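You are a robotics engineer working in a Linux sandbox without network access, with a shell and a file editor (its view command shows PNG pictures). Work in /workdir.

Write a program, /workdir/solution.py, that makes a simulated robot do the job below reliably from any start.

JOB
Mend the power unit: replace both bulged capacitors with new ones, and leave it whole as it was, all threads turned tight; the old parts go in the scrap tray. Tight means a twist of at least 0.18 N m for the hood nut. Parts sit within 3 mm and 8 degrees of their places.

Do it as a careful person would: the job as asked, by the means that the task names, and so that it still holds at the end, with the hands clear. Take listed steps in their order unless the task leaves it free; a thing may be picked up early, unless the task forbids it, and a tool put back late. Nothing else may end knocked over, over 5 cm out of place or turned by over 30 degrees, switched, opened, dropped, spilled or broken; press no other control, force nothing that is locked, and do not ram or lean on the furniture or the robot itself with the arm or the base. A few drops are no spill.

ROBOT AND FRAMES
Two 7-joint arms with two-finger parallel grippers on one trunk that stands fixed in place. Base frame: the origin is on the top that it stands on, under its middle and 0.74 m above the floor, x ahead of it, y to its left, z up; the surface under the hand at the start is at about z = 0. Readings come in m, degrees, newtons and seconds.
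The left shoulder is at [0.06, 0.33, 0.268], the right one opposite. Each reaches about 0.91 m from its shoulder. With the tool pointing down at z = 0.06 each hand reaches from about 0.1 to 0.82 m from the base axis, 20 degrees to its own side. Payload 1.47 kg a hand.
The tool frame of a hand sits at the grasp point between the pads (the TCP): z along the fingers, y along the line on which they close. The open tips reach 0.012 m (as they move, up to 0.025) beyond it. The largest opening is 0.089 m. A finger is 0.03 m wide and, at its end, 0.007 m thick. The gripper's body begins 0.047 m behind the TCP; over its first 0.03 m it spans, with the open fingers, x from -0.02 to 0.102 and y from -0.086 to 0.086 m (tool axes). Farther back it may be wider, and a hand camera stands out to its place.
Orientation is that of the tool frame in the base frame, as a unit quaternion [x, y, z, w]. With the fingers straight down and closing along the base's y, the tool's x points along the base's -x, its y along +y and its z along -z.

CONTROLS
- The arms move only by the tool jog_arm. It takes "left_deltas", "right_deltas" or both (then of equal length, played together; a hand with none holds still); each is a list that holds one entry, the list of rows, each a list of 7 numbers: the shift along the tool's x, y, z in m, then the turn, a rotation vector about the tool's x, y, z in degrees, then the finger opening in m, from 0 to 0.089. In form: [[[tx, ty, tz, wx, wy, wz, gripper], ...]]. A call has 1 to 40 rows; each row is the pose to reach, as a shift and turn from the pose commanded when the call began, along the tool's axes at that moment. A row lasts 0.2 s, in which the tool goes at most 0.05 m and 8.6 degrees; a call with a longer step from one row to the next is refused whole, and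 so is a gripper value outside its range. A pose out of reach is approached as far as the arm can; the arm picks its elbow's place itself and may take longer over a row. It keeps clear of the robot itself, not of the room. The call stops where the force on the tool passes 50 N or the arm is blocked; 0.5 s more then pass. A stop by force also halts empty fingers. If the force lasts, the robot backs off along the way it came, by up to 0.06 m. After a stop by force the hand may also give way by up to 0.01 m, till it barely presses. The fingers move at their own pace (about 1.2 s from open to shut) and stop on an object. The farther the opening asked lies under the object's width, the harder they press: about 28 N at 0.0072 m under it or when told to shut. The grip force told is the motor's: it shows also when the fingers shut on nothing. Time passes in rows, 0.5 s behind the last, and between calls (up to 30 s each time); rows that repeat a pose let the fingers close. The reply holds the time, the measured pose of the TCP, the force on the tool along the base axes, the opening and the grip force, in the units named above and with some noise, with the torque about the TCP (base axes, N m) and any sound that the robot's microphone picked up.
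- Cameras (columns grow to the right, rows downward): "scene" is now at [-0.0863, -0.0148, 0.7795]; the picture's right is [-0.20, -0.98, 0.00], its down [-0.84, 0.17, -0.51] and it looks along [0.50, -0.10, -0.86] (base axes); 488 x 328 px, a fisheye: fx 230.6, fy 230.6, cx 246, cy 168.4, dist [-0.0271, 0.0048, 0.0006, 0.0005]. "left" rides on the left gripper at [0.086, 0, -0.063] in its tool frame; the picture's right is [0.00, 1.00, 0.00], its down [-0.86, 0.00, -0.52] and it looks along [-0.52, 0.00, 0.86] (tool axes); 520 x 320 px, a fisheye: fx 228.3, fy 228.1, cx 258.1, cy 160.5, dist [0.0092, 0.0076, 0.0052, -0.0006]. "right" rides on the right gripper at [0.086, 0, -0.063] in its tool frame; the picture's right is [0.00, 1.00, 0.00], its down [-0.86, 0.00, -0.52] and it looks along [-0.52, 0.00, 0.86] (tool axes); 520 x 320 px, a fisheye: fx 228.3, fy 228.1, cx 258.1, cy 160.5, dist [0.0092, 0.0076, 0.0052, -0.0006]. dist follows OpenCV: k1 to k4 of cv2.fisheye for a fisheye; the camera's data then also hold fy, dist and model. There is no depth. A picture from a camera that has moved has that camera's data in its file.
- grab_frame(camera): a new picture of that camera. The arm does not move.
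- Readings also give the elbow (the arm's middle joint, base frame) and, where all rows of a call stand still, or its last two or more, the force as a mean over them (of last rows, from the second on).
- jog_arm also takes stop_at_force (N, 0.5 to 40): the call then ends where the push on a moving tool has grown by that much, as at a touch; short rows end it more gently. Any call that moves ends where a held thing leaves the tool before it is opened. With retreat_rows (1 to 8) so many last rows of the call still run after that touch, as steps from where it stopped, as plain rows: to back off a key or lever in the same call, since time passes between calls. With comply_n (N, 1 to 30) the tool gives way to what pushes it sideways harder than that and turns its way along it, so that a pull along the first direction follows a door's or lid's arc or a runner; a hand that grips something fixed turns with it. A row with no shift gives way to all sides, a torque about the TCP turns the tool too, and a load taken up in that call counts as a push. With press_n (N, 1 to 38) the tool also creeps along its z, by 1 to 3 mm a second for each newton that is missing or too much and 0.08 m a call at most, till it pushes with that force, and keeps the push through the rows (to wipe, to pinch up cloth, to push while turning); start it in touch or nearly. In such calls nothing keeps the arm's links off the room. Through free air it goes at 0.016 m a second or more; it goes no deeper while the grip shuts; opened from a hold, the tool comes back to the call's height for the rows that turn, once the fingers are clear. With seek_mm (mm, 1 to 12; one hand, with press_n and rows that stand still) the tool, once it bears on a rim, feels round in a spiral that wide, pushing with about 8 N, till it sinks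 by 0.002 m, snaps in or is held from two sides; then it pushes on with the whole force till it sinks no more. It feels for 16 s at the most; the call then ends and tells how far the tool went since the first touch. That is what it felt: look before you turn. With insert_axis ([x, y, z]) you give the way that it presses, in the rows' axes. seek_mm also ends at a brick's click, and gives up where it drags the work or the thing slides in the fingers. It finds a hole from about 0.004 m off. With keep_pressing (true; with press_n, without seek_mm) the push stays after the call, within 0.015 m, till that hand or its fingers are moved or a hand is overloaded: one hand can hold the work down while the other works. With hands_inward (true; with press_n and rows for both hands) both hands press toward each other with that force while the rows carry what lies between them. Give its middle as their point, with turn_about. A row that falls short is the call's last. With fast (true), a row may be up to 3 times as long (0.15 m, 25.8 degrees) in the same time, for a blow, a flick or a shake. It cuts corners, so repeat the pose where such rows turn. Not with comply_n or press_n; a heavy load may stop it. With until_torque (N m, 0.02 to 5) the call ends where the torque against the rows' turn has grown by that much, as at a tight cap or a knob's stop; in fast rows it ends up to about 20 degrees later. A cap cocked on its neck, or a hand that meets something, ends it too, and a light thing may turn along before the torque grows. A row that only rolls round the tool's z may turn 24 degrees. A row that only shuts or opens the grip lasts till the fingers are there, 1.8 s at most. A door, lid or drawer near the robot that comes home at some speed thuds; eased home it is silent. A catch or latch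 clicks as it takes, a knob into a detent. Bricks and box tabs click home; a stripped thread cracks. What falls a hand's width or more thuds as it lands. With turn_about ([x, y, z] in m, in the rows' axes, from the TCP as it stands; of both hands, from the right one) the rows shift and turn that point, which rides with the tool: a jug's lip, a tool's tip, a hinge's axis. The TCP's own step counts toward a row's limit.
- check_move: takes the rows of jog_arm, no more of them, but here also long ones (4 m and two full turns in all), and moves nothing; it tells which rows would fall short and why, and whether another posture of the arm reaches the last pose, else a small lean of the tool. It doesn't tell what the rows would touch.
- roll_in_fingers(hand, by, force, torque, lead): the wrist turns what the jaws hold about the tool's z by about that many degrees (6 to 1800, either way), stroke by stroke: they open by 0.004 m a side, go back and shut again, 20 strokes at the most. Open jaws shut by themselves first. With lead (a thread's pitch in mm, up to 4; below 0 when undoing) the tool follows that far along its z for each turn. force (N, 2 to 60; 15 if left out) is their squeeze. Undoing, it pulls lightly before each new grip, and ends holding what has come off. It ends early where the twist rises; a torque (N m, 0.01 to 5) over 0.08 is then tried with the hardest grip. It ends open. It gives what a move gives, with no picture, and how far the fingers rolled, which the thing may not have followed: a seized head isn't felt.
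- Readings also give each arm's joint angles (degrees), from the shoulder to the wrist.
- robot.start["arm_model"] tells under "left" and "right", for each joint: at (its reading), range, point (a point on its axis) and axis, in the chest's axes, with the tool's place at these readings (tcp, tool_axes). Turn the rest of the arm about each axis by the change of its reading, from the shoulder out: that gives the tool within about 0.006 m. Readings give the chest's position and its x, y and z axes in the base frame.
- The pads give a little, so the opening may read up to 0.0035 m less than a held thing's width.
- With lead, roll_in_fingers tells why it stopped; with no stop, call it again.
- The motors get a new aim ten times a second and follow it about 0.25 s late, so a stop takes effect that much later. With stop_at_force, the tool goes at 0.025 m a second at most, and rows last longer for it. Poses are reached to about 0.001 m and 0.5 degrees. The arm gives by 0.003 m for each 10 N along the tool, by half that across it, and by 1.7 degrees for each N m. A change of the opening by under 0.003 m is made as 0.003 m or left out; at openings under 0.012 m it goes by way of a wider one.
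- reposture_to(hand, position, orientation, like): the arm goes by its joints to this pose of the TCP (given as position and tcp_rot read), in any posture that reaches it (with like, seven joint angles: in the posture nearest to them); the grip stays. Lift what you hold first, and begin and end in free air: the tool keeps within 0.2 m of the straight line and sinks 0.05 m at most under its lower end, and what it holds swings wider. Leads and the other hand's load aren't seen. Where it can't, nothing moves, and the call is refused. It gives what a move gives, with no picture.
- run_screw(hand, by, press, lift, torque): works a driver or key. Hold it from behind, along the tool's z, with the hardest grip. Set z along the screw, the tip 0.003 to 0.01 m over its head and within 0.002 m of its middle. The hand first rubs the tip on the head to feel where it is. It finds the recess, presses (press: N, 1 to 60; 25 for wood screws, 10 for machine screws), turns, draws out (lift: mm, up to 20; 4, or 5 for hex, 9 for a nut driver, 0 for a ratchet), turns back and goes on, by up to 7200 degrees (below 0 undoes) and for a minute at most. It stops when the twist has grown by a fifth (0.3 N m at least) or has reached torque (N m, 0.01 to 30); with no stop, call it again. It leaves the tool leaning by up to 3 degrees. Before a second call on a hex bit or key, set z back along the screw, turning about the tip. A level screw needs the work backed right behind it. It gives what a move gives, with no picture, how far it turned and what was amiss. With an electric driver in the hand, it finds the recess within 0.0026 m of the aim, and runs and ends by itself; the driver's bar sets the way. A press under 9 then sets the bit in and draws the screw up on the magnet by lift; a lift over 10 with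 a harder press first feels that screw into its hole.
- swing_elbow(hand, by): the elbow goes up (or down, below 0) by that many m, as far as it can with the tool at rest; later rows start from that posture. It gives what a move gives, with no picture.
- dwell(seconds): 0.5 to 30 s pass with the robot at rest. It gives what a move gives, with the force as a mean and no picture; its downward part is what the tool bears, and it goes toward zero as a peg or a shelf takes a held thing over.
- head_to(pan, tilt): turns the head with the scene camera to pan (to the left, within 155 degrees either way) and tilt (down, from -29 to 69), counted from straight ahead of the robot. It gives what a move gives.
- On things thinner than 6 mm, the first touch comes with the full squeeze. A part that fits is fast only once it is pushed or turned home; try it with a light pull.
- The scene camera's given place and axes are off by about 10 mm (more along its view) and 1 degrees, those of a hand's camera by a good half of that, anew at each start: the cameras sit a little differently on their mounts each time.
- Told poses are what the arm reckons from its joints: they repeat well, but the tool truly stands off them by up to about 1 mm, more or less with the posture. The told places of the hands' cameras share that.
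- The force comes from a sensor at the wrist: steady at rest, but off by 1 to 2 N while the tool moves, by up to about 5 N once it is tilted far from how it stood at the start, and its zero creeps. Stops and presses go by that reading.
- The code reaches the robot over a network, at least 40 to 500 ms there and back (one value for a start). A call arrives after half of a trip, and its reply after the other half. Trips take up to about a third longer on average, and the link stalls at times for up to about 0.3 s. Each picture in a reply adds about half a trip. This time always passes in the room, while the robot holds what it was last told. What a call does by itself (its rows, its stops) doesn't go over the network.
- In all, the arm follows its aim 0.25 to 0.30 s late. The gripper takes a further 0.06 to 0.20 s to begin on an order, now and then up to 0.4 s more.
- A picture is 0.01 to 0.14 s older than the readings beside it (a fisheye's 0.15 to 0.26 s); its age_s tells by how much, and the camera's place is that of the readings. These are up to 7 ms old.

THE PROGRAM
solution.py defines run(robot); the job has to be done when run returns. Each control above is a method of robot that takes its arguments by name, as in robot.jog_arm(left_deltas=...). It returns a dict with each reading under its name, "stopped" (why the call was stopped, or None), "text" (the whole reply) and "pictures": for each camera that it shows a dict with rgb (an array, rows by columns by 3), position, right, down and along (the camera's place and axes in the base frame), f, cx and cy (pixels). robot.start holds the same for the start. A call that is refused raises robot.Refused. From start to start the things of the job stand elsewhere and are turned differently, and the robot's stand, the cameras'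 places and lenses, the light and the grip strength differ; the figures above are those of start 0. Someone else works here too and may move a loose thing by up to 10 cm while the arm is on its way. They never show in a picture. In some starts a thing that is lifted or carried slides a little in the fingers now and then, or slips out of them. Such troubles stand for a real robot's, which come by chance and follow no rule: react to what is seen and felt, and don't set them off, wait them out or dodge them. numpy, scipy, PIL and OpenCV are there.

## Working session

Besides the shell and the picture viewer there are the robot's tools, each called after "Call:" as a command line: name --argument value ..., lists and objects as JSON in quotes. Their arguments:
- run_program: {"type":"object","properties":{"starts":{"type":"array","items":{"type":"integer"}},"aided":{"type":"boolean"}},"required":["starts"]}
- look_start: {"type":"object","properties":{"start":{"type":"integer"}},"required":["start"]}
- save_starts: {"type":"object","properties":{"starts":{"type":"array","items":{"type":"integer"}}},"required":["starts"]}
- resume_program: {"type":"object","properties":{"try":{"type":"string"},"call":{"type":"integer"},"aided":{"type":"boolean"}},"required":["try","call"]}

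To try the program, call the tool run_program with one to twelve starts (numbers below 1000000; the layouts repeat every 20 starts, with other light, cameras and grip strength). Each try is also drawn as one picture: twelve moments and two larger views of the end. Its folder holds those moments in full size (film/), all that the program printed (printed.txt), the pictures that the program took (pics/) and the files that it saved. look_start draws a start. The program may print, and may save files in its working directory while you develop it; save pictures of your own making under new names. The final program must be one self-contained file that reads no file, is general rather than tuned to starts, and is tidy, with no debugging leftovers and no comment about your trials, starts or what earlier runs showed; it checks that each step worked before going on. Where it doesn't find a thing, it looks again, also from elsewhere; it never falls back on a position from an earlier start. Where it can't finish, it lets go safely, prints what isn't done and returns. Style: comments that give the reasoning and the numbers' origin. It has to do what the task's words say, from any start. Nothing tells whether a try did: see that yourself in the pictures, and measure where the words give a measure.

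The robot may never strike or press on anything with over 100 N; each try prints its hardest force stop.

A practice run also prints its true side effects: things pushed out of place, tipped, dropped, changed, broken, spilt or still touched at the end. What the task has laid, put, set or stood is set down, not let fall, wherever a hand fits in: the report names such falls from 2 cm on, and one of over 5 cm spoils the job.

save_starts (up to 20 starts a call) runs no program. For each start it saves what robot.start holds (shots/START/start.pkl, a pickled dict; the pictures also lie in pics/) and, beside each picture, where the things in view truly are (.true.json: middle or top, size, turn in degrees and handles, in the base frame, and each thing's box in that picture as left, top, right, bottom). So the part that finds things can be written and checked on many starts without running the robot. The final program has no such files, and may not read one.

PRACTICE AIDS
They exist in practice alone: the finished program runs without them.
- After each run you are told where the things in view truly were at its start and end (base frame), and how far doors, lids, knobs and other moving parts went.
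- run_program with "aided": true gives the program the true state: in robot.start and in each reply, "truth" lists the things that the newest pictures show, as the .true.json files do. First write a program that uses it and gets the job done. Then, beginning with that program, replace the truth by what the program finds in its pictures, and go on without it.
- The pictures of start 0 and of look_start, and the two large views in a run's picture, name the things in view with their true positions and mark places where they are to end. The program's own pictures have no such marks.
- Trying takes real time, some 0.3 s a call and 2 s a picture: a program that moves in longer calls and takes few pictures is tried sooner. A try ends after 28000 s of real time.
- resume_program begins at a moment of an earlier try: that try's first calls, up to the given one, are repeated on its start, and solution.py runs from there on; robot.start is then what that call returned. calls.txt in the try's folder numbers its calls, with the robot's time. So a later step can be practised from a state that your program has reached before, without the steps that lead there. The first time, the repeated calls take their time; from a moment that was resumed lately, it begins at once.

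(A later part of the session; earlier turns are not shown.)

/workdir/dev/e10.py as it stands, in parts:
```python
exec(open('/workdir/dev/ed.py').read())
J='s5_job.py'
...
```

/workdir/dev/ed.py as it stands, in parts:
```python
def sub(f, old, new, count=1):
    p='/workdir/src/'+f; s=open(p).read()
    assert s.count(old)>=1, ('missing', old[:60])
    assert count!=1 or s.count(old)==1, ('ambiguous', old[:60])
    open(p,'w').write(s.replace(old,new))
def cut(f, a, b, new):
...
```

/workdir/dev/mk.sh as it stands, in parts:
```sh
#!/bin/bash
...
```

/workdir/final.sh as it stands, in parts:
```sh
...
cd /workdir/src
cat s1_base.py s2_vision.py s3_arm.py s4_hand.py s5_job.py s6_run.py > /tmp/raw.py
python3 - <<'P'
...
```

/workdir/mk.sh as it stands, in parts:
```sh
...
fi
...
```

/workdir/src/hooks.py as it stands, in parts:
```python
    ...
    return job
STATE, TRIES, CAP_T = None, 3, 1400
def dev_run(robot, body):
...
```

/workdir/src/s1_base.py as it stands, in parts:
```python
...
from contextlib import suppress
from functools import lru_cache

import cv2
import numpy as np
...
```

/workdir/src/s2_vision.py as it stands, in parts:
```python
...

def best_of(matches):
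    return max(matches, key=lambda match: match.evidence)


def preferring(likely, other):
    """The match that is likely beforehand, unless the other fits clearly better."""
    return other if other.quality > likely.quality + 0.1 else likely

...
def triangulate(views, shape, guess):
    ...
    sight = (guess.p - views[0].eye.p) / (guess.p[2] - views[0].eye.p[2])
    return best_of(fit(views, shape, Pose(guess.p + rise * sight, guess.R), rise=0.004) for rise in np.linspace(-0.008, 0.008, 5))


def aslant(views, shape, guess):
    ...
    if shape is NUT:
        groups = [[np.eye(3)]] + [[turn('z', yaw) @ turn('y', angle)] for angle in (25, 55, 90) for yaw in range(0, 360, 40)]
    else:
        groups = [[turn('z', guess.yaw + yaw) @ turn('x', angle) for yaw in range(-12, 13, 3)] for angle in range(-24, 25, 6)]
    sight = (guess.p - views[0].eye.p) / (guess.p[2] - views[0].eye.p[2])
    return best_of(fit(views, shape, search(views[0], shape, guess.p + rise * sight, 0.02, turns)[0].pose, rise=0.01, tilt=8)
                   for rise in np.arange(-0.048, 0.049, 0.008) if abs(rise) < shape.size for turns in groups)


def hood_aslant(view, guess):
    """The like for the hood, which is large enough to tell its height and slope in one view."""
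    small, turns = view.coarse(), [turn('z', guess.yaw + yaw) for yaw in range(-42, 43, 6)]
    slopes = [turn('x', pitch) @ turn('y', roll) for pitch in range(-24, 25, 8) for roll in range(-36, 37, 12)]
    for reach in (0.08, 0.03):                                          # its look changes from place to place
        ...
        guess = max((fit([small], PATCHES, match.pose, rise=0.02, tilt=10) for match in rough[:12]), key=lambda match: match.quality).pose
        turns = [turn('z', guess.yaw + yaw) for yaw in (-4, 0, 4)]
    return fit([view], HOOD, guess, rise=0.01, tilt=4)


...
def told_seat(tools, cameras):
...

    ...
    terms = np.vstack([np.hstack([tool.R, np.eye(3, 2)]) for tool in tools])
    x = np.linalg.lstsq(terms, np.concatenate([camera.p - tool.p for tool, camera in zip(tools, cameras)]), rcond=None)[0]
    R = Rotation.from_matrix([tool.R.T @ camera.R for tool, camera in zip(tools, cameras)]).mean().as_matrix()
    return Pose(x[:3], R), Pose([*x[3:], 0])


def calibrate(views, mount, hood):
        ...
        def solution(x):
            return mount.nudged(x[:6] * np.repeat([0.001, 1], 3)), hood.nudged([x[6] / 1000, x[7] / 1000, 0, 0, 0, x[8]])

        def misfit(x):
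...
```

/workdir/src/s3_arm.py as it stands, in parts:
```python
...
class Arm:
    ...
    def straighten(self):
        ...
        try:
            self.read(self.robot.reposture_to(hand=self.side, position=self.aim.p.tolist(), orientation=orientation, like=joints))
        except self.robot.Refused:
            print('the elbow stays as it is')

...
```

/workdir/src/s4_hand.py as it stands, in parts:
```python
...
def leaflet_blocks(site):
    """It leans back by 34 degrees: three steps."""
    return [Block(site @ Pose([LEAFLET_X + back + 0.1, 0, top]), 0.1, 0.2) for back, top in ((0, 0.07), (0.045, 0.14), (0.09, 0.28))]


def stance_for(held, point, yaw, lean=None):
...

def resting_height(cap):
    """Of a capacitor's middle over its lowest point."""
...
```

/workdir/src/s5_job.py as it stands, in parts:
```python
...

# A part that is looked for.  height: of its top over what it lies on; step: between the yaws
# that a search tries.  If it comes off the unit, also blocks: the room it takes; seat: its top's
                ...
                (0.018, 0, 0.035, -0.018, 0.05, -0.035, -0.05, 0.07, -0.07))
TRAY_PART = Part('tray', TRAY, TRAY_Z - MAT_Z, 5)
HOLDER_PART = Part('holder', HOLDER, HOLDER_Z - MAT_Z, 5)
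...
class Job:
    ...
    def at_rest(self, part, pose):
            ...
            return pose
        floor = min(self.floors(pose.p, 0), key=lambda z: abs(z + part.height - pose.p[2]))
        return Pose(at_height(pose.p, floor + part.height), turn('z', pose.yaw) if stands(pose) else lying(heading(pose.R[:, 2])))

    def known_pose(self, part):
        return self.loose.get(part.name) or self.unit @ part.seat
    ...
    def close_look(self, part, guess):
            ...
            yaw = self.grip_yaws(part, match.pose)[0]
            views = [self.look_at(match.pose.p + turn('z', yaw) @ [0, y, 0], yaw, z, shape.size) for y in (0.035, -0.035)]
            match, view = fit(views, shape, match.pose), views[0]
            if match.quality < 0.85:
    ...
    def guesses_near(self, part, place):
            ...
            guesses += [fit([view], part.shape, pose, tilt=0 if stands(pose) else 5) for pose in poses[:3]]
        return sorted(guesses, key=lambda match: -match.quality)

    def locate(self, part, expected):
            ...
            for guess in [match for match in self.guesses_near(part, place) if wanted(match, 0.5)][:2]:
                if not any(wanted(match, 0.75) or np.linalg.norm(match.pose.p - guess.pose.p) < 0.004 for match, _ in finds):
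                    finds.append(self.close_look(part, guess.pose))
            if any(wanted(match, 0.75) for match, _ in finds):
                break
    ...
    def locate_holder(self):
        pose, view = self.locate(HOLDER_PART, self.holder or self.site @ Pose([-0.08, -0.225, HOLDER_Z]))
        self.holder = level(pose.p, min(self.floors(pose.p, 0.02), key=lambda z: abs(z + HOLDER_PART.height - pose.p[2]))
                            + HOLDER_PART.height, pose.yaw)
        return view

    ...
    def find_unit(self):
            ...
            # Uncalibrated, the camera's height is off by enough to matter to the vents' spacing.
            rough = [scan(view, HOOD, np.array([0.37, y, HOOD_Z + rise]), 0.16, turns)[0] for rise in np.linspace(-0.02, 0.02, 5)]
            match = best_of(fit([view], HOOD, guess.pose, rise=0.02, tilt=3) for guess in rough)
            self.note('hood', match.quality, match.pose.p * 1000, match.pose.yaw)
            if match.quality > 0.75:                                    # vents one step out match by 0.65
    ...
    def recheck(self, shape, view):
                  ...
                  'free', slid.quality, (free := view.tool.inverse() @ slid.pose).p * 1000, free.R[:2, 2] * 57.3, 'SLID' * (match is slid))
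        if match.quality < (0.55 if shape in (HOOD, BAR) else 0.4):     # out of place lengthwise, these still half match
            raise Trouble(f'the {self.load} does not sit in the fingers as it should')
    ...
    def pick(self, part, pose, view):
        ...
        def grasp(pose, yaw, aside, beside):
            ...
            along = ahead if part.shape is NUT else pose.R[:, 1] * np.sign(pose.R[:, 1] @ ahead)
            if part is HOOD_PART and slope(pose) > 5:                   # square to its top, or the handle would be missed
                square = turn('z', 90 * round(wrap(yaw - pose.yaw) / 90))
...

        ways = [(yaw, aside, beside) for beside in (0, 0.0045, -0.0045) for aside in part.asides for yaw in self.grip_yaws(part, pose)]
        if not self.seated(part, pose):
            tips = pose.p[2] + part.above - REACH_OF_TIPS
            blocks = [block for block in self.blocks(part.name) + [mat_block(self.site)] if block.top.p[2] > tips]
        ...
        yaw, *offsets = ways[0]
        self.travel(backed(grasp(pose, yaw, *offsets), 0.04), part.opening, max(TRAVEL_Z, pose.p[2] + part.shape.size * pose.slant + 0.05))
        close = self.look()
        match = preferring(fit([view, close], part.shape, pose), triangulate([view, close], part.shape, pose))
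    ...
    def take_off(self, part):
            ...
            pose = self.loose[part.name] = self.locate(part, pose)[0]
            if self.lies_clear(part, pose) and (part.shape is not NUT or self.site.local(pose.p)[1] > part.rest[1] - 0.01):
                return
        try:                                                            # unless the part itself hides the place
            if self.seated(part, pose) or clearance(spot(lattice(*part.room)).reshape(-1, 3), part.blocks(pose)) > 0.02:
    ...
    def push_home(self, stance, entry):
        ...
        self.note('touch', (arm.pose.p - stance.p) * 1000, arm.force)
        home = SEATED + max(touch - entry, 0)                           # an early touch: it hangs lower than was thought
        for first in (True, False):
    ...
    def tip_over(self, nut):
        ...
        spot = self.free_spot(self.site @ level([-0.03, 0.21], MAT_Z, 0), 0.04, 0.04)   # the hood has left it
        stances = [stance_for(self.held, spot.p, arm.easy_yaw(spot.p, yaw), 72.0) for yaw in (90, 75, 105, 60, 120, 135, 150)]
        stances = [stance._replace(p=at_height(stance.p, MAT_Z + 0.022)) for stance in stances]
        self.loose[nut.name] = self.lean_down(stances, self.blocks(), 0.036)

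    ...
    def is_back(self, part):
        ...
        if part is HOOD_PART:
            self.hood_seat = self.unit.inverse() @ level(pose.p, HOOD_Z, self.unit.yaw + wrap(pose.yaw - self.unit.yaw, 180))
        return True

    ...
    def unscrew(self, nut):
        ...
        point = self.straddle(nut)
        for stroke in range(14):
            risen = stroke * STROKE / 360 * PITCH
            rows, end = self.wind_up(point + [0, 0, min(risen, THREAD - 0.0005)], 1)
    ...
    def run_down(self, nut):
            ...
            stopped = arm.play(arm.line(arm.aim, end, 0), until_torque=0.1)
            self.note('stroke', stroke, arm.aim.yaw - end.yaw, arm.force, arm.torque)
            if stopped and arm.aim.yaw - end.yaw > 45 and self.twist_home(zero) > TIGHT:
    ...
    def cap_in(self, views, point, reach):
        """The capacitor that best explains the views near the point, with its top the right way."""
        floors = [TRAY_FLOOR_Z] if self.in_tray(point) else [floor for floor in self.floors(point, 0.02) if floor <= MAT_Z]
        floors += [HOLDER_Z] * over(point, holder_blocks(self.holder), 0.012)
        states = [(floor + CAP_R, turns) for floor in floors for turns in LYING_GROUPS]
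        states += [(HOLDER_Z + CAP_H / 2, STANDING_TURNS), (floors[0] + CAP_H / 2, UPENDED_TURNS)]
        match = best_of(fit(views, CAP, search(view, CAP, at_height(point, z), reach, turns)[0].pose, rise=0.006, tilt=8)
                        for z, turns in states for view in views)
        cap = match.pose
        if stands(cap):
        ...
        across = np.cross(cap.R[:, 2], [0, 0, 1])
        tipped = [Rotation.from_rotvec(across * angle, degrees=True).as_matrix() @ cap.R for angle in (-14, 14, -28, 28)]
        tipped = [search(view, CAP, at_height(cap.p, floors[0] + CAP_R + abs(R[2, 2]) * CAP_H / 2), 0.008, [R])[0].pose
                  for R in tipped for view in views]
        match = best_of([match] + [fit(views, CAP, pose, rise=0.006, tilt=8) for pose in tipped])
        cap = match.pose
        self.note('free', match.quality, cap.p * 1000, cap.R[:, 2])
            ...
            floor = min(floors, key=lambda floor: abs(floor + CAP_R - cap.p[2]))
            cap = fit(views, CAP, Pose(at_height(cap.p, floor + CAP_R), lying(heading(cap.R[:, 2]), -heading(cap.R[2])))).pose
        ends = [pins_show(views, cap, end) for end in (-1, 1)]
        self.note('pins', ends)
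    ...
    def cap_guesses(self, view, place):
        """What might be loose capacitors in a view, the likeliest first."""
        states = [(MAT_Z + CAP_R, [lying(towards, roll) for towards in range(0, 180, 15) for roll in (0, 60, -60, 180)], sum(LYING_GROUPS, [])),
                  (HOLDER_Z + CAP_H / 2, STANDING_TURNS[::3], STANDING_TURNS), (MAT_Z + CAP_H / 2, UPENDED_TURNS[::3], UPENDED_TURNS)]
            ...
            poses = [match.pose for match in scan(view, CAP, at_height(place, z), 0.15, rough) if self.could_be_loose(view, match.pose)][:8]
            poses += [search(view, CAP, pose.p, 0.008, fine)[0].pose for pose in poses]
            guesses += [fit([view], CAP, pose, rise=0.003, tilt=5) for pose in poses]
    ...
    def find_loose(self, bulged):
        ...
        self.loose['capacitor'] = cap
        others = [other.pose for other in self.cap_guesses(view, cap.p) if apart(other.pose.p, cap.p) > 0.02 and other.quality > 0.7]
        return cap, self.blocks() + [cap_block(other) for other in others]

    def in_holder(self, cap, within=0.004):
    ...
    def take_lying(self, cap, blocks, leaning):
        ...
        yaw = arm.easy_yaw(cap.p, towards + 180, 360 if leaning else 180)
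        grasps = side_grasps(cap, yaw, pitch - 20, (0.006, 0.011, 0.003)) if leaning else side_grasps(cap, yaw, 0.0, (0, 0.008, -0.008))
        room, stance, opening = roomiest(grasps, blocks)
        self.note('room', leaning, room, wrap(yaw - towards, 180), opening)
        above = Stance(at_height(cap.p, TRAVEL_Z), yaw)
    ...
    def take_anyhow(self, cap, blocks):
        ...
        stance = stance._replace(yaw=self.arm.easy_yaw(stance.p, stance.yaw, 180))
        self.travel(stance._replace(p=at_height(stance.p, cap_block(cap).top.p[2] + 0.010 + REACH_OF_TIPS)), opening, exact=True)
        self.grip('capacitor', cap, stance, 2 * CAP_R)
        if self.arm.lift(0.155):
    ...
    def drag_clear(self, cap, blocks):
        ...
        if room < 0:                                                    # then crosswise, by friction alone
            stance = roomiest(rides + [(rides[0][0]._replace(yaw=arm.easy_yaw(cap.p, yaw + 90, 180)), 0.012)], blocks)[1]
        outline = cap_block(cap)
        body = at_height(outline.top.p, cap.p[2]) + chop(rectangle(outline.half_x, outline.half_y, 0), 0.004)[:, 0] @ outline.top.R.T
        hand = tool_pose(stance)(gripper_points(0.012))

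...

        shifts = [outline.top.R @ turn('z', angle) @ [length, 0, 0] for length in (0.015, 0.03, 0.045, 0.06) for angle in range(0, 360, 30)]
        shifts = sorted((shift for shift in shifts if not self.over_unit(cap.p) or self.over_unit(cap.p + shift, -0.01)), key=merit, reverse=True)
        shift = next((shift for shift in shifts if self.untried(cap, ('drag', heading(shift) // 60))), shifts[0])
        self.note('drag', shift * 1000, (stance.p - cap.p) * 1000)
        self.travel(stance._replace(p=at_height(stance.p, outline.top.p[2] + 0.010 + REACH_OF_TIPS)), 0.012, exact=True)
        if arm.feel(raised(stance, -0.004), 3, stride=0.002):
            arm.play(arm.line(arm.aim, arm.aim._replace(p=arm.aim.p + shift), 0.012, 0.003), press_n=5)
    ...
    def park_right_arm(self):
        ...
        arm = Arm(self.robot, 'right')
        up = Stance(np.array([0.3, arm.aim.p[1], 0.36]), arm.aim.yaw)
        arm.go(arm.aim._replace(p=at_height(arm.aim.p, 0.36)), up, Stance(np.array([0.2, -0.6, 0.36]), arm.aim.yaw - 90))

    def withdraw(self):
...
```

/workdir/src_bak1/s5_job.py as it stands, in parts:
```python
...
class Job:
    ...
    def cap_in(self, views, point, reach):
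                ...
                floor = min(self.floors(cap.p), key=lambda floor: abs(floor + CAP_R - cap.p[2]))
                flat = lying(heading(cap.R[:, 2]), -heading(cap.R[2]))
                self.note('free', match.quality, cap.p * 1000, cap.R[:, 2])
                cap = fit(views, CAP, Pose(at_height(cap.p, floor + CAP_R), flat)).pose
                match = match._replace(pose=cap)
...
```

```bash
cd /workdir; cp solution.py /tmp/before.py; cat > /tmp/t1.py <<'EOF'
exec(open('/workdir/dev/ed.py').read())
V,A,H,J='s2_vision.py','s3_arm.py','s4_hand.py','s5_job.py'
sub(V,"""def best_of(matches):
    return max(matches, key=lambda match: match.evidence)
""","""def best_of(matches):
    return max(matches, key=lambda match: match.evidence)


def by_quality(matches):
    return sorted(matches, key=lambda match: -match.quality)
""")
sub(V,"""    return best_of(fit(views, shape, Pose(guess.p + rise * sight, guess.R), rise=0.004) for rise in np.linspace(-0.008, 0.008, 5))
""","""    return best_of(fit(views, shape, Pose(guess.p + rise * sight, guess.R), rise=0.004)
                   for rise in np.linspace(-0.008, 0.008, 5))
""")
cut(V,"        groups = [[np.eye(3)]] + ","def hood_aslant","""        groups = [[np.eye(3)]] + [[turn('z', yaw) @ turn('y', angle)]
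                                  for angle in (25, 55, 90) for yaw in range(0, 360, 40)]
    else:
        groups = [[turn('z', guess.yaw + yaw) @ turn('x', angle) for yaw in range(-12, 13, 3)]
                  for angle in range(-24, 25, 6)]
    sight = (guess.p - views[0].eye.p) / (guess.p[2] - views[0].eye.p[2])
    rough = [search(views[0], shape, guess.p + rise * sight, 0.02, turns)[0]
             for rise in np.arange(-0.048, 0.049, 0.008) if abs(rise) < shape.size for turns in groups]
    return best_of(fit(views, shape, match.pose, rise=0.01, tilt=8) for match in rough)


""")
cut(V,"    slopes = [turn('x', pitch)","        turns = [turn('z', guess.yaw + yaw) for yaw in (-4","""    tilts = [turn('x', pitch) @ turn('y', roll) for pitch in range(-24, 25, 8) for roll in range(-36, 37, 12)]
    for reach in (0.08, 0.03):                                          # its look changes from place to place
        rough = by_quality(search(small, PATCHES, at_height(guess.p, z), reach, [R @ tilt for R in turns])[0]
                           for z in np.arange(0.06, 0.15, 0.014) for tilt in tilts)
        guess = by_quality(fit([small], PATCHES, match.pose, rise=0.02, tilt=10) for match in rough[:12])[0].pose
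""")
sub(V,"""    x = np.linalg.lstsq(terms, np.concatenate([camera.p - tool.p for tool, camera in zip(tools, cameras)]), rcond=None)[0]
""","""    gaps = np.concatenate([camera.p - tool.p for tool, camera in zip(tools, cameras)])
    x = np.linalg.lstsq(terms, gaps, rcond=None)[0]
""")
sub(V,"""            return mount.nudged(x[:6] * np.repeat([0.001, 1], 3)), hood.nudged([x[6] / 1000, x[7] / 1000, 0, 0, 0, x[8]])
""","""            units = np.repeat([0.001, 1], 3)                            # mm and degrees
            return mount.nudged(x[:6] * units), hood.nudged([x[6], x[7], 0, 0, 0, x[8]] * units)
""")
sub(A,"""            self.read(self.robot.reposture_to(hand=self.side, position=self.aim.p.tolist(), orientation=orientation, like=joints))
""","""            self.read(self.robot.reposture_to(hand=self.side, position=self.aim.p.tolist(), orientation=orientation,
                                              like=joints))
""")
sub(H,"""    return [Block(site @ Pose([LEAFLET_X + back + 0.1, 0, top]), 0.1, 0.2) for back, top in ((0, 0.07), (0.045, 0.14), (0.09, 0.28))]
""","""    return [Block(site @ Pose([LEAFLET_X + back + 0.1, 0, top]), 0.1, 0.2)
            for back, top in ((0, 0.07), (0.045, 0.14), (0.09, 0.28))]
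""")
cut(J,"# A part that is looked for.","TRAY_PART = ","""class Part(NamedTuple):
    \"\"\"A thing that is looked for.  The fields from blocks on are for those that come off the unit.\"\"\"
    name: str
    shape: Shape
    height: float                # of its top over what it lies on
    step: int                    # between the yaws that a search tries
    blocks: Callable = None      # the room that it takes in a given pose
    seat: Pose = None            # of its top, in the unit's frame
    above: float = None          # of the grasp point over its top
    width: float = None          # between the shut fingers
    opening: float = None        # of the fingers as they come down round it
    rest: tuple = None           # where it waits, on the free left of the mat
    room: tuple = None           # half the size that it needs there
    asides: tuple = (0,)         # of the grasp point towards the camera, the usual one first


NUTS = [Part(name, NUT, NUT_H, 180, nut_blocks, Pose([0, stud, HOOD_Z + NUT_H]), above=0.0145, width=2 * NUT_R,
             opening=0.040, rest=(x, 0.296), room=(0.03, 0.03), asides=(0, 0.008, -0.008))
        for name, stud, x in zip(('left nut', 'right nut'), STUDS, (-0.055, 0.045))]
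HOOD_PART = Part('hood', HOOD, HOOD_H, 3, hood_blocks, Pose([0, 0, HOOD_Z]), above=0.028, width=0.016,
                 opening=0.040, rest=(-0.005, 0.205), room=(0.066, 0.117))
# Gripped 18 mm off its middle, the bar has its near end in the picture.
BAR_PART = Part('clamp bar', BAR, BAR_H, 2, bar_blocks, Pose([0, 0, BAR_Z]), above=0.0187, width=0.016,
                opening=0.032, rest=(-0.005, 0.336), room=(0.016, 0.11),
                asides=(0.018, 0, 0.035, -0.018, 0.05, -0.035, -0.05, 0.07, -0.07))
""")
sub('s1_base.py',"from functools import lru_cache\n","from functools import lru_cache\nfrom typing import Callable, NamedTuple\n")
sub(J,"""        floor = min(self.floors(pose.p, 0), key=lambda z: abs(z + part.height - pose.p[2]))
        return Pose(at_height(pose.p, floor + part.height), turn('z', pose.yaw) if stands(pose) else lying(heading(pose.R[:, 2])))
""","""        floor = min(self.floors(pose.p, 0), key=lambda z: abs(z + part.height - pose.p[2]))
        R = turn('z', pose.yaw) if stands(pose) else lying(heading(pose.R[:, 2]))
        return Pose(at_height(pose.p, floor + part.height), R)
""")
sub(J,"""            views = [self.look_at(match.pose.p + turn('z', yaw) @ [0, y, 0], yaw, z, shape.size) for y in (0.035, -0.035)]
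""","""            left = turn('z', yaw)[:, 1]
            views = [self.look_at(match.pose.p + y * left, yaw, z, shape.size) for y in (0.035, -0.035)]
""")
sub(J,"""        return sorted(guesses, key=lambda match: -match.quality)
""","""        return by_quality(guesses)
""")
sub(J,"""                if not any(wanted(match, 0.75) or np.linalg.norm(match.pose.p - guess.pose.p) < 0.004 for match, _ in finds):
""","""                if not any(wanted(match, 0.75) or np.linalg.norm(match.pose.p - guess.pose.p) < 0.004
                           for match, _ in finds):
""")
sub(J,"""        self.holder = level(pose.p, min(self.floors(pose.p, 0.02), key=lambda z: abs(z + HOLDER_PART.height - pose.p[2]))
                            + HOLDER_PART.height, pose.yaw)
""","""        tops = [floor + HOLDER_PART.height for floor in self.floors(pose.p, 0.02)]
        self.holder = level(pose.p, min(tops, key=lambda z: abs(z - pose.p[2])), pose.yaw)
""")
sub(J,"""            rough = [scan(view, HOOD, np.array([0.37, y, HOOD_Z + rise]), 0.16, turns)[0] for rise in np.linspace(-0.02, 0.02, 5)]
""","""            rough = [scan(view, HOOD, np.array([0.37, y, HOOD_Z + rise]), 0.16, turns)[0]
                     for rise in np.linspace(-0.02, 0.02, 5)]
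""")
sub(J,"# out of place lengthwise, these still half match","# slid lengthwise, these still half match")
sub(J,"# square to its top, or the handle would be missed","# square to its top, to meet the handle")
sub(J,"""        ways = [(yaw, aside, beside) for beside in (0, 0.0045, -0.0045) for aside in part.asides for yaw in self.grip_yaws(part, pose)]
""","""        ways = [(yaw, aside, beside)
                for beside in (0, 0.0045, -0.0045) for aside in part.asides for yaw in self.grip_yaws(part, pose)]
""")
sub(J,"""        self.travel(backed(grasp(pose, yaw, *offsets), 0.04), part.opening, max(TRAVEL_Z, pose.p[2] + part.shape.size * pose.slant + 0.05))
""","""        highest = pose.p[2] + part.shape.size * pose.slant
        self.travel(backed(grasp(pose, yaw, *offsets), 0.04), part.opening, over=max(TRAVEL_Z, highest + 0.05))
""")
sub(J,"""            if self.lies_clear(part, pose) and (part.shape is not NUT or self.site.local(pose.p)[1] > part.rest[1] - 0.01):
                return
""","""            in_the_way = part.shape is NUT and self.site.local(pose.p)[1] <= part.rest[1] - 0.01
            if self.lies_clear(part, pose) and not in_the_way:
                return
""")
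sub(J,"# an early touch: it hangs lower than was thought","# an early touch: it hangs lower than known")
sub(J,"""        stances = [stance_for(self.held, spot.p, arm.easy_yaw(spot.p, yaw), 72.0) for yaw in (90, 75, 105, 60, 120, 135, 150)]
""","""        stances = [stance_for(self.held, spot.p, arm.easy_yaw(spot.p, yaw), 72.0)
                   for yaw in (90, 75, 105, 60, 120, 135, 150)]
""")
sub(J,"""            self.hood_seat = self.unit.inverse() @ level(pose.p, HOOD_Z, self.unit.yaw + wrap(pose.yaw - self.unit.yaw, 180))
""","""            self.hood_seat = level(self.unit.local(pose.p), HOOD_Z, wrap(pose.yaw - self.unit.yaw, 180))
""")
sub(J,"""        floors = [TRAY_FLOOR_Z] if self.in_tray(point) else [floor for floor in self.floors(point, 0.02) if floor <= MAT_Z]
""","""        floors = [TRAY_FLOOR_Z] if self.in_tray(point) else [z for z in self.floors(point, 0.02) if z <= MAT_Z]
""")
sub(J,"""        match = best_of(fit(views, CAP, search(view, CAP, at_height(point, z), reach, turns)[0].pose, rise=0.006, tilt=8)
                        for z, turns in states for view in views)
""","""        rough = [search(view, CAP, at_height(point, z), reach, turns)[0].pose for z, turns in states for view in views]
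        match = best_of(fit(views, CAP, pose, rise=0.006, tilt=8) for pose in rough)
""")
sub(J,"""        tipped = [Rotation.from_rotvec(across * angle, degrees=True).as_matrix() @ cap.R for angle in (-14, 14, -28, 28)]
        tipped = [search(view, CAP, at_height(cap.p, floors[0] + CAP_R + abs(R[2, 2]) * CAP_H / 2), 0.008, [R])[0].pose
                  for R in tipped for view in views]
        match = best_of([match] + [fit(views, CAP, pose, rise=0.006, tilt=8) for pose in tipped])
""","""        turns = [Rotation.from_rotvec(across * angle, degrees=True).as_matrix() @ cap.R for angle in (-14, 14, -28, 28)]
        rough = [search(view, CAP, at_height(cap.p, floors[0] + CAP_R + abs(R[2, 2]) * CAP_H / 2), 0.008, [R])[0].pose
                 for R in turns for view in views]
        match = best_of([match] + [fit(views, CAP, pose, rise=0.006, tilt=8) for pose in rough])
""")
sub(J,"""            cap = fit(views, CAP, Pose(at_height(cap.p, floor + CAP_R), lying(heading(cap.R[:, 2]), -heading(cap.R[2])))).pose
""","""            flat = lying(heading(cap.R[:, 2]), -heading(cap.R[2]))
            cap = fit(views, CAP, Pose(at_height(cap.p, floor + CAP_R), flat)).pose
""")
cut(J,"        states = [(MAT_Z + CAP_R, [lying","            poses += [search(view, CAP, pose.p","""        some_lying = [lying(towards, roll) for towards in range(0, 180, 15) for roll in (0, 60, -60, 180)]
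        states = [(MAT_Z + CAP_R, some_lying, sum(LYING_GROUPS, [])),   # height, then turns: rough and fine
                  (HOLDER_Z + CAP_H / 2, STANDING_TURNS[::3], STANDING_TURNS),
                  (MAT_Z + CAP_H / 2, UPENDED_TURNS[::3], UPENDED_TURNS)]
        guesses, found = [], []
        for z, rough, fine in states:
            poses = [match.pose for match in scan(view, CAP, at_height(place, z), 0.15, rough)]
            poses = [pose for pose in poses if self.could_be_loose(view, pose)][:8]
""")
sub(J,"""                    if match.quality > 0.44 and looks_bulged(views, match.pose) == bulged and self.could_be_loose(views[1], match.pose) \\
                            and clearance(match.pose(CAP_BODY), self.blocks()) > -0.005:
""","""                    if (match.quality > 0.44 and looks_bulged(views, match.pose) == bulged
                            and self.could_be_loose(views[1], match.pose)
                            and clearance(match.pose(CAP_BODY), self.blocks()) > -0.005):
""")
sub(J,"""        others = [other.pose for other in self.cap_guesses(view, cap.p) if apart(other.pose.p, cap.p) > 0.02 and other.quality > 0.7]
        return cap, self.blocks() + [cap_block(other) for other in others]
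""","""        others = [match.pose for match in self.cap_guesses(view, cap.p) if match.quality > 0.7]
        return cap, self.blocks() + [cap_block(other) for other in others if apart(other.p, cap.p) > 0.02]
""")
sub(J,"""        grasps = side_grasps(cap, yaw, pitch - 20, (0.006, 0.011, 0.003)) if leaning else side_grasps(cap, yaw, 0.0, (0, 0.008, -0.008))
        room, stance, opening = roomiest(grasps, blocks)
""","""        lean, shifts = (pitch - 20, (0.006, 0.011, 0.003)) if leaning else (0.0, (0, 0.008, -0.008))
        room, stance, opening = roomiest(side_grasps(cap, yaw, lean, shifts), blocks)
""")
sub(J,"""        self.travel(stance._replace(p=at_height(stance.p, cap_block(cap).top.p[2] + 0.010 + REACH_OF_TIPS)), opening, exact=True)
""","""        self.travel(hovering(stance, cap), opening, exact=True)
""")
sub(J,"""        self.travel(stance._replace(p=at_height(stance.p, outline.top.p[2] + 0.010 + REACH_OF_TIPS)), 0.012, exact=True)
""","""        self.travel(hovering(stance, cap), 0.012, exact=True)
""")
sub(H,"""def resting_height(cap):""",'''def hovering(stance, cap):
    """The stance with the fingertips 10 mm higher than the capacitor."""
    return stance._replace(p=at_height(stance.p, cap_block(cap).top.p[2] + 0.010 + REACH_OF_TIPS))


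def resting_height(cap):''')
sub(J,"""            stance = roomiest(rides + [(rides[0][0]._replace(yaw=arm.easy_yaw(cap.p, yaw + 90, 180)), 0.012)], blocks)[1]
        outline = cap_block(cap)
        body = at_height(outline.top.p, cap.p[2]) + chop(rectangle(outline.half_x, outline.half_y, 0), 0.004)[:, 0] @ outline.top.R.T
""","""            crosswise = rides[0][0]._replace(yaw=arm.easy_yaw(cap.p, yaw + 90, 180))
            stance = roomiest(rides + [(crosswise, 0.012)], blocks)[1]
        outline = cap_block(cap)
        body = outline.top(chop(rectangle(outline.half_x, outline.half_y, cap.p[2] - outline.top.p[2]), 0.004)[:, 0])
""")
sub(J,"""        shifts = [outline.top.R @ turn('z', angle) @ [length, 0, 0] for length in (0.015, 0.03, 0.045, 0.06) for angle in range(0, 360, 30)]
        shifts = sorted((shift for shift in shifts if not self.over_unit(cap.p) or self.over_unit(cap.p + shift, -0.01)), key=merit, reverse=True)
""","""        shifts = [outline.top.R @ turn('z', angle) @ [length, 0, 0]
                  for length in (0.015, 0.03, 0.045, 0.06) for angle in range(0, 360, 30)]
        shifts = [shift for shift in shifts if not self.over_unit(cap.p) or self.over_unit(cap.p + shift, -0.01)]
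        shifts.sort(key=merit, reverse=True)
""")
sub(J,"""        up = Stance(np.array([0.3, arm.aim.p[1], 0.36]), arm.aim.yaw)
        arm.go(arm.aim._replace(p=at_height(arm.aim.p, 0.36)), up, Stance(np.array([0.2, -0.6, 0.36]), arm.aim.yaw - 90))
""","""        (x, y, _), yaw = arm.aim.p, arm.aim.yaw
        arm.go(Stance(np.array([x, y, 0.36]), yaw), Stance(np.array([0.3, y, 0.36]), yaw),
               Stance(np.array([0.2, -0.6, 0.36]), yaw - 90))
""")
EOF
python3 /tmp/t1.py && ./final.sh && awk 'length>120{print FNR": "length": "$0}' solution.py; python3 -c "
import importlib.util
s=importlib.util.spec_from_file_location('s','/workdir/solution.py');m=importlib.util.module_from_spec(s);s.loader.exec_module(m);print(m.NUTS[0].asides, m.HOOD_PART.asides, m.TRAY_PART)"
python3 - <<'P'
import ast,re,builtins
s=open('/workdir/solution.py').read(); t=ast.parse(s)
names=[]
for n in t.body:
    if isinstance(n,(ast.FunctionDef,ast.ClassDef)):
        names.append(n.name)
        if isinstance(n,ast.ClassDef): names+=[m.name for m in n.body if isinstance(m,ast.FunctionDef)]
    elif isinstance(n,ast.Assign):
        names+=[x.id for tg in n.targets for x in ast.walk(tg) if isinstance(x,ast.Name)]
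    elif isinstance(n,(ast.Import,ast.ImportFrom)): names+=[a.asname or a.name for a in n.names]
for n in names:
    if len(re.findall(r'\b'+n+r'\b',s))<2: print('unused',n)
# undefined / unused locals
import symtable
def walk(tb,glob):
    for sym in tb.get_symbols():
        if sym.is_global() and sym.is_referenced() and sym.get_name() not in glob and not hasattr(builtins,sym.get_name()): print('undefined',tb.get_name(),sym.get_name())
        if tb.get_type()=='function' and sym.is_local() and not sym.is_referenced() and sym.get_name() not in('_','self'):
            if not any(sym.get_name() in [x.get_name() for x in c.get_symbols()] for c in allkids(tb)): print('unused local',tb.get_name(),sym.get_name())
    for c in tb.get_children(): walk(c,glob)
def allkids(tb):
    for c in tb.get_children():
        yield c; yield from allkids(c)
top=symtable.symtable(s,'s','exec'); walk(top,{x.get_name() for x in top.get_symbols() if x.is_assigned() or x.is_imported()})
P
```

```text
2237 lines; longest 120
(0, 0.008, -0.008) (0,) Part(name='tray', shape=Shape(edges=<function tray_edges at 0x7f74d4d6d6c0>, tone=(0.7, 0.6, -1.0), size=0.1), height=0.024, step=5, blocks=None, seat=None, above=None, width=None, opening=None, rest=None, room=None, asides=(0,))
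unused __call__
unused __matmul__
unused local hood_edges eye
unused local base_edges eye
unused local hole_edges eye
unused local search which
unused local fit reach
unused local misfit pose
unused local genexpr .0
unused local genexpr .0
unused local genexpr .0
unused local aslant groups
unused local aslant sight
unused local genexpr .0
unused local genexpr .0
unused local genexpr tilt
unused local genexpr .0
unused local scan centre
unused local genexpr .0
unused local genexpr .0
unused local misfit place
unused local genexpr .0
unused local genexpr .0
unused local genexpr .0
unused local genexpr .0
unused local gripper_points up
unused local gripper_points wide
unused local tray_blocks tray
unused local unit_blocks unit
unused local leaflet_blocks site
unused local genexpr .0
unused local close_look left
unused local genexpr .0
unused local genexpr .0
unused local genexpr .0
unused local blocks taken
unused local find_unit turns
unused local genexpr .0
unused local genexpr .0
unused local genexpr .0
unused local genexpr .0
unused local pick tips
unused local genexpr .0
unused local genexpr .0
unused local tip_over spot
unused local run_down stroke
unused local cap_in reach
unused local cap_in across
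unused local genexpr .0
unused local cap_guesses fine
unused local genexpr .0
unused local genexpr .0
unused local genexpr .0
unused local genexpr .0
unused local genexpr .0
unused local genexpr .0
unused local tell_bulged views
unused local genexpr .0
unused local stand_in_holder arm
unused local stand_in_holder yaws
unused local genexpr .0
unused local genexpr .0
```

```bash
cd /workdir; python3 - <<'P'
exec(open('/workdir/dev/ed.py').read())
J='s5_job.py'
sub(J,"""        for stroke in range(14):
            rows, end = self.wind_up(point, -1)""","""        for _ in range(14):
            rows, end = self.wind_up(point, -1)""")
sub(J,"self.note('stroke', stroke, ","self.note('stroke', ")
P
sed -i 's/TRIES, CAP_T = None, 3, 1400/TRIES, CAP_T = None, 8, 2200/' src/hooks.py; ./mk.sh d_all.py; tail -3 solution.py
```

```text
        job.attempt(step, *args, tries=TRIES)
    checkpoint(job, 99)
def run(robot): dev_run(robot, do_steps)
```

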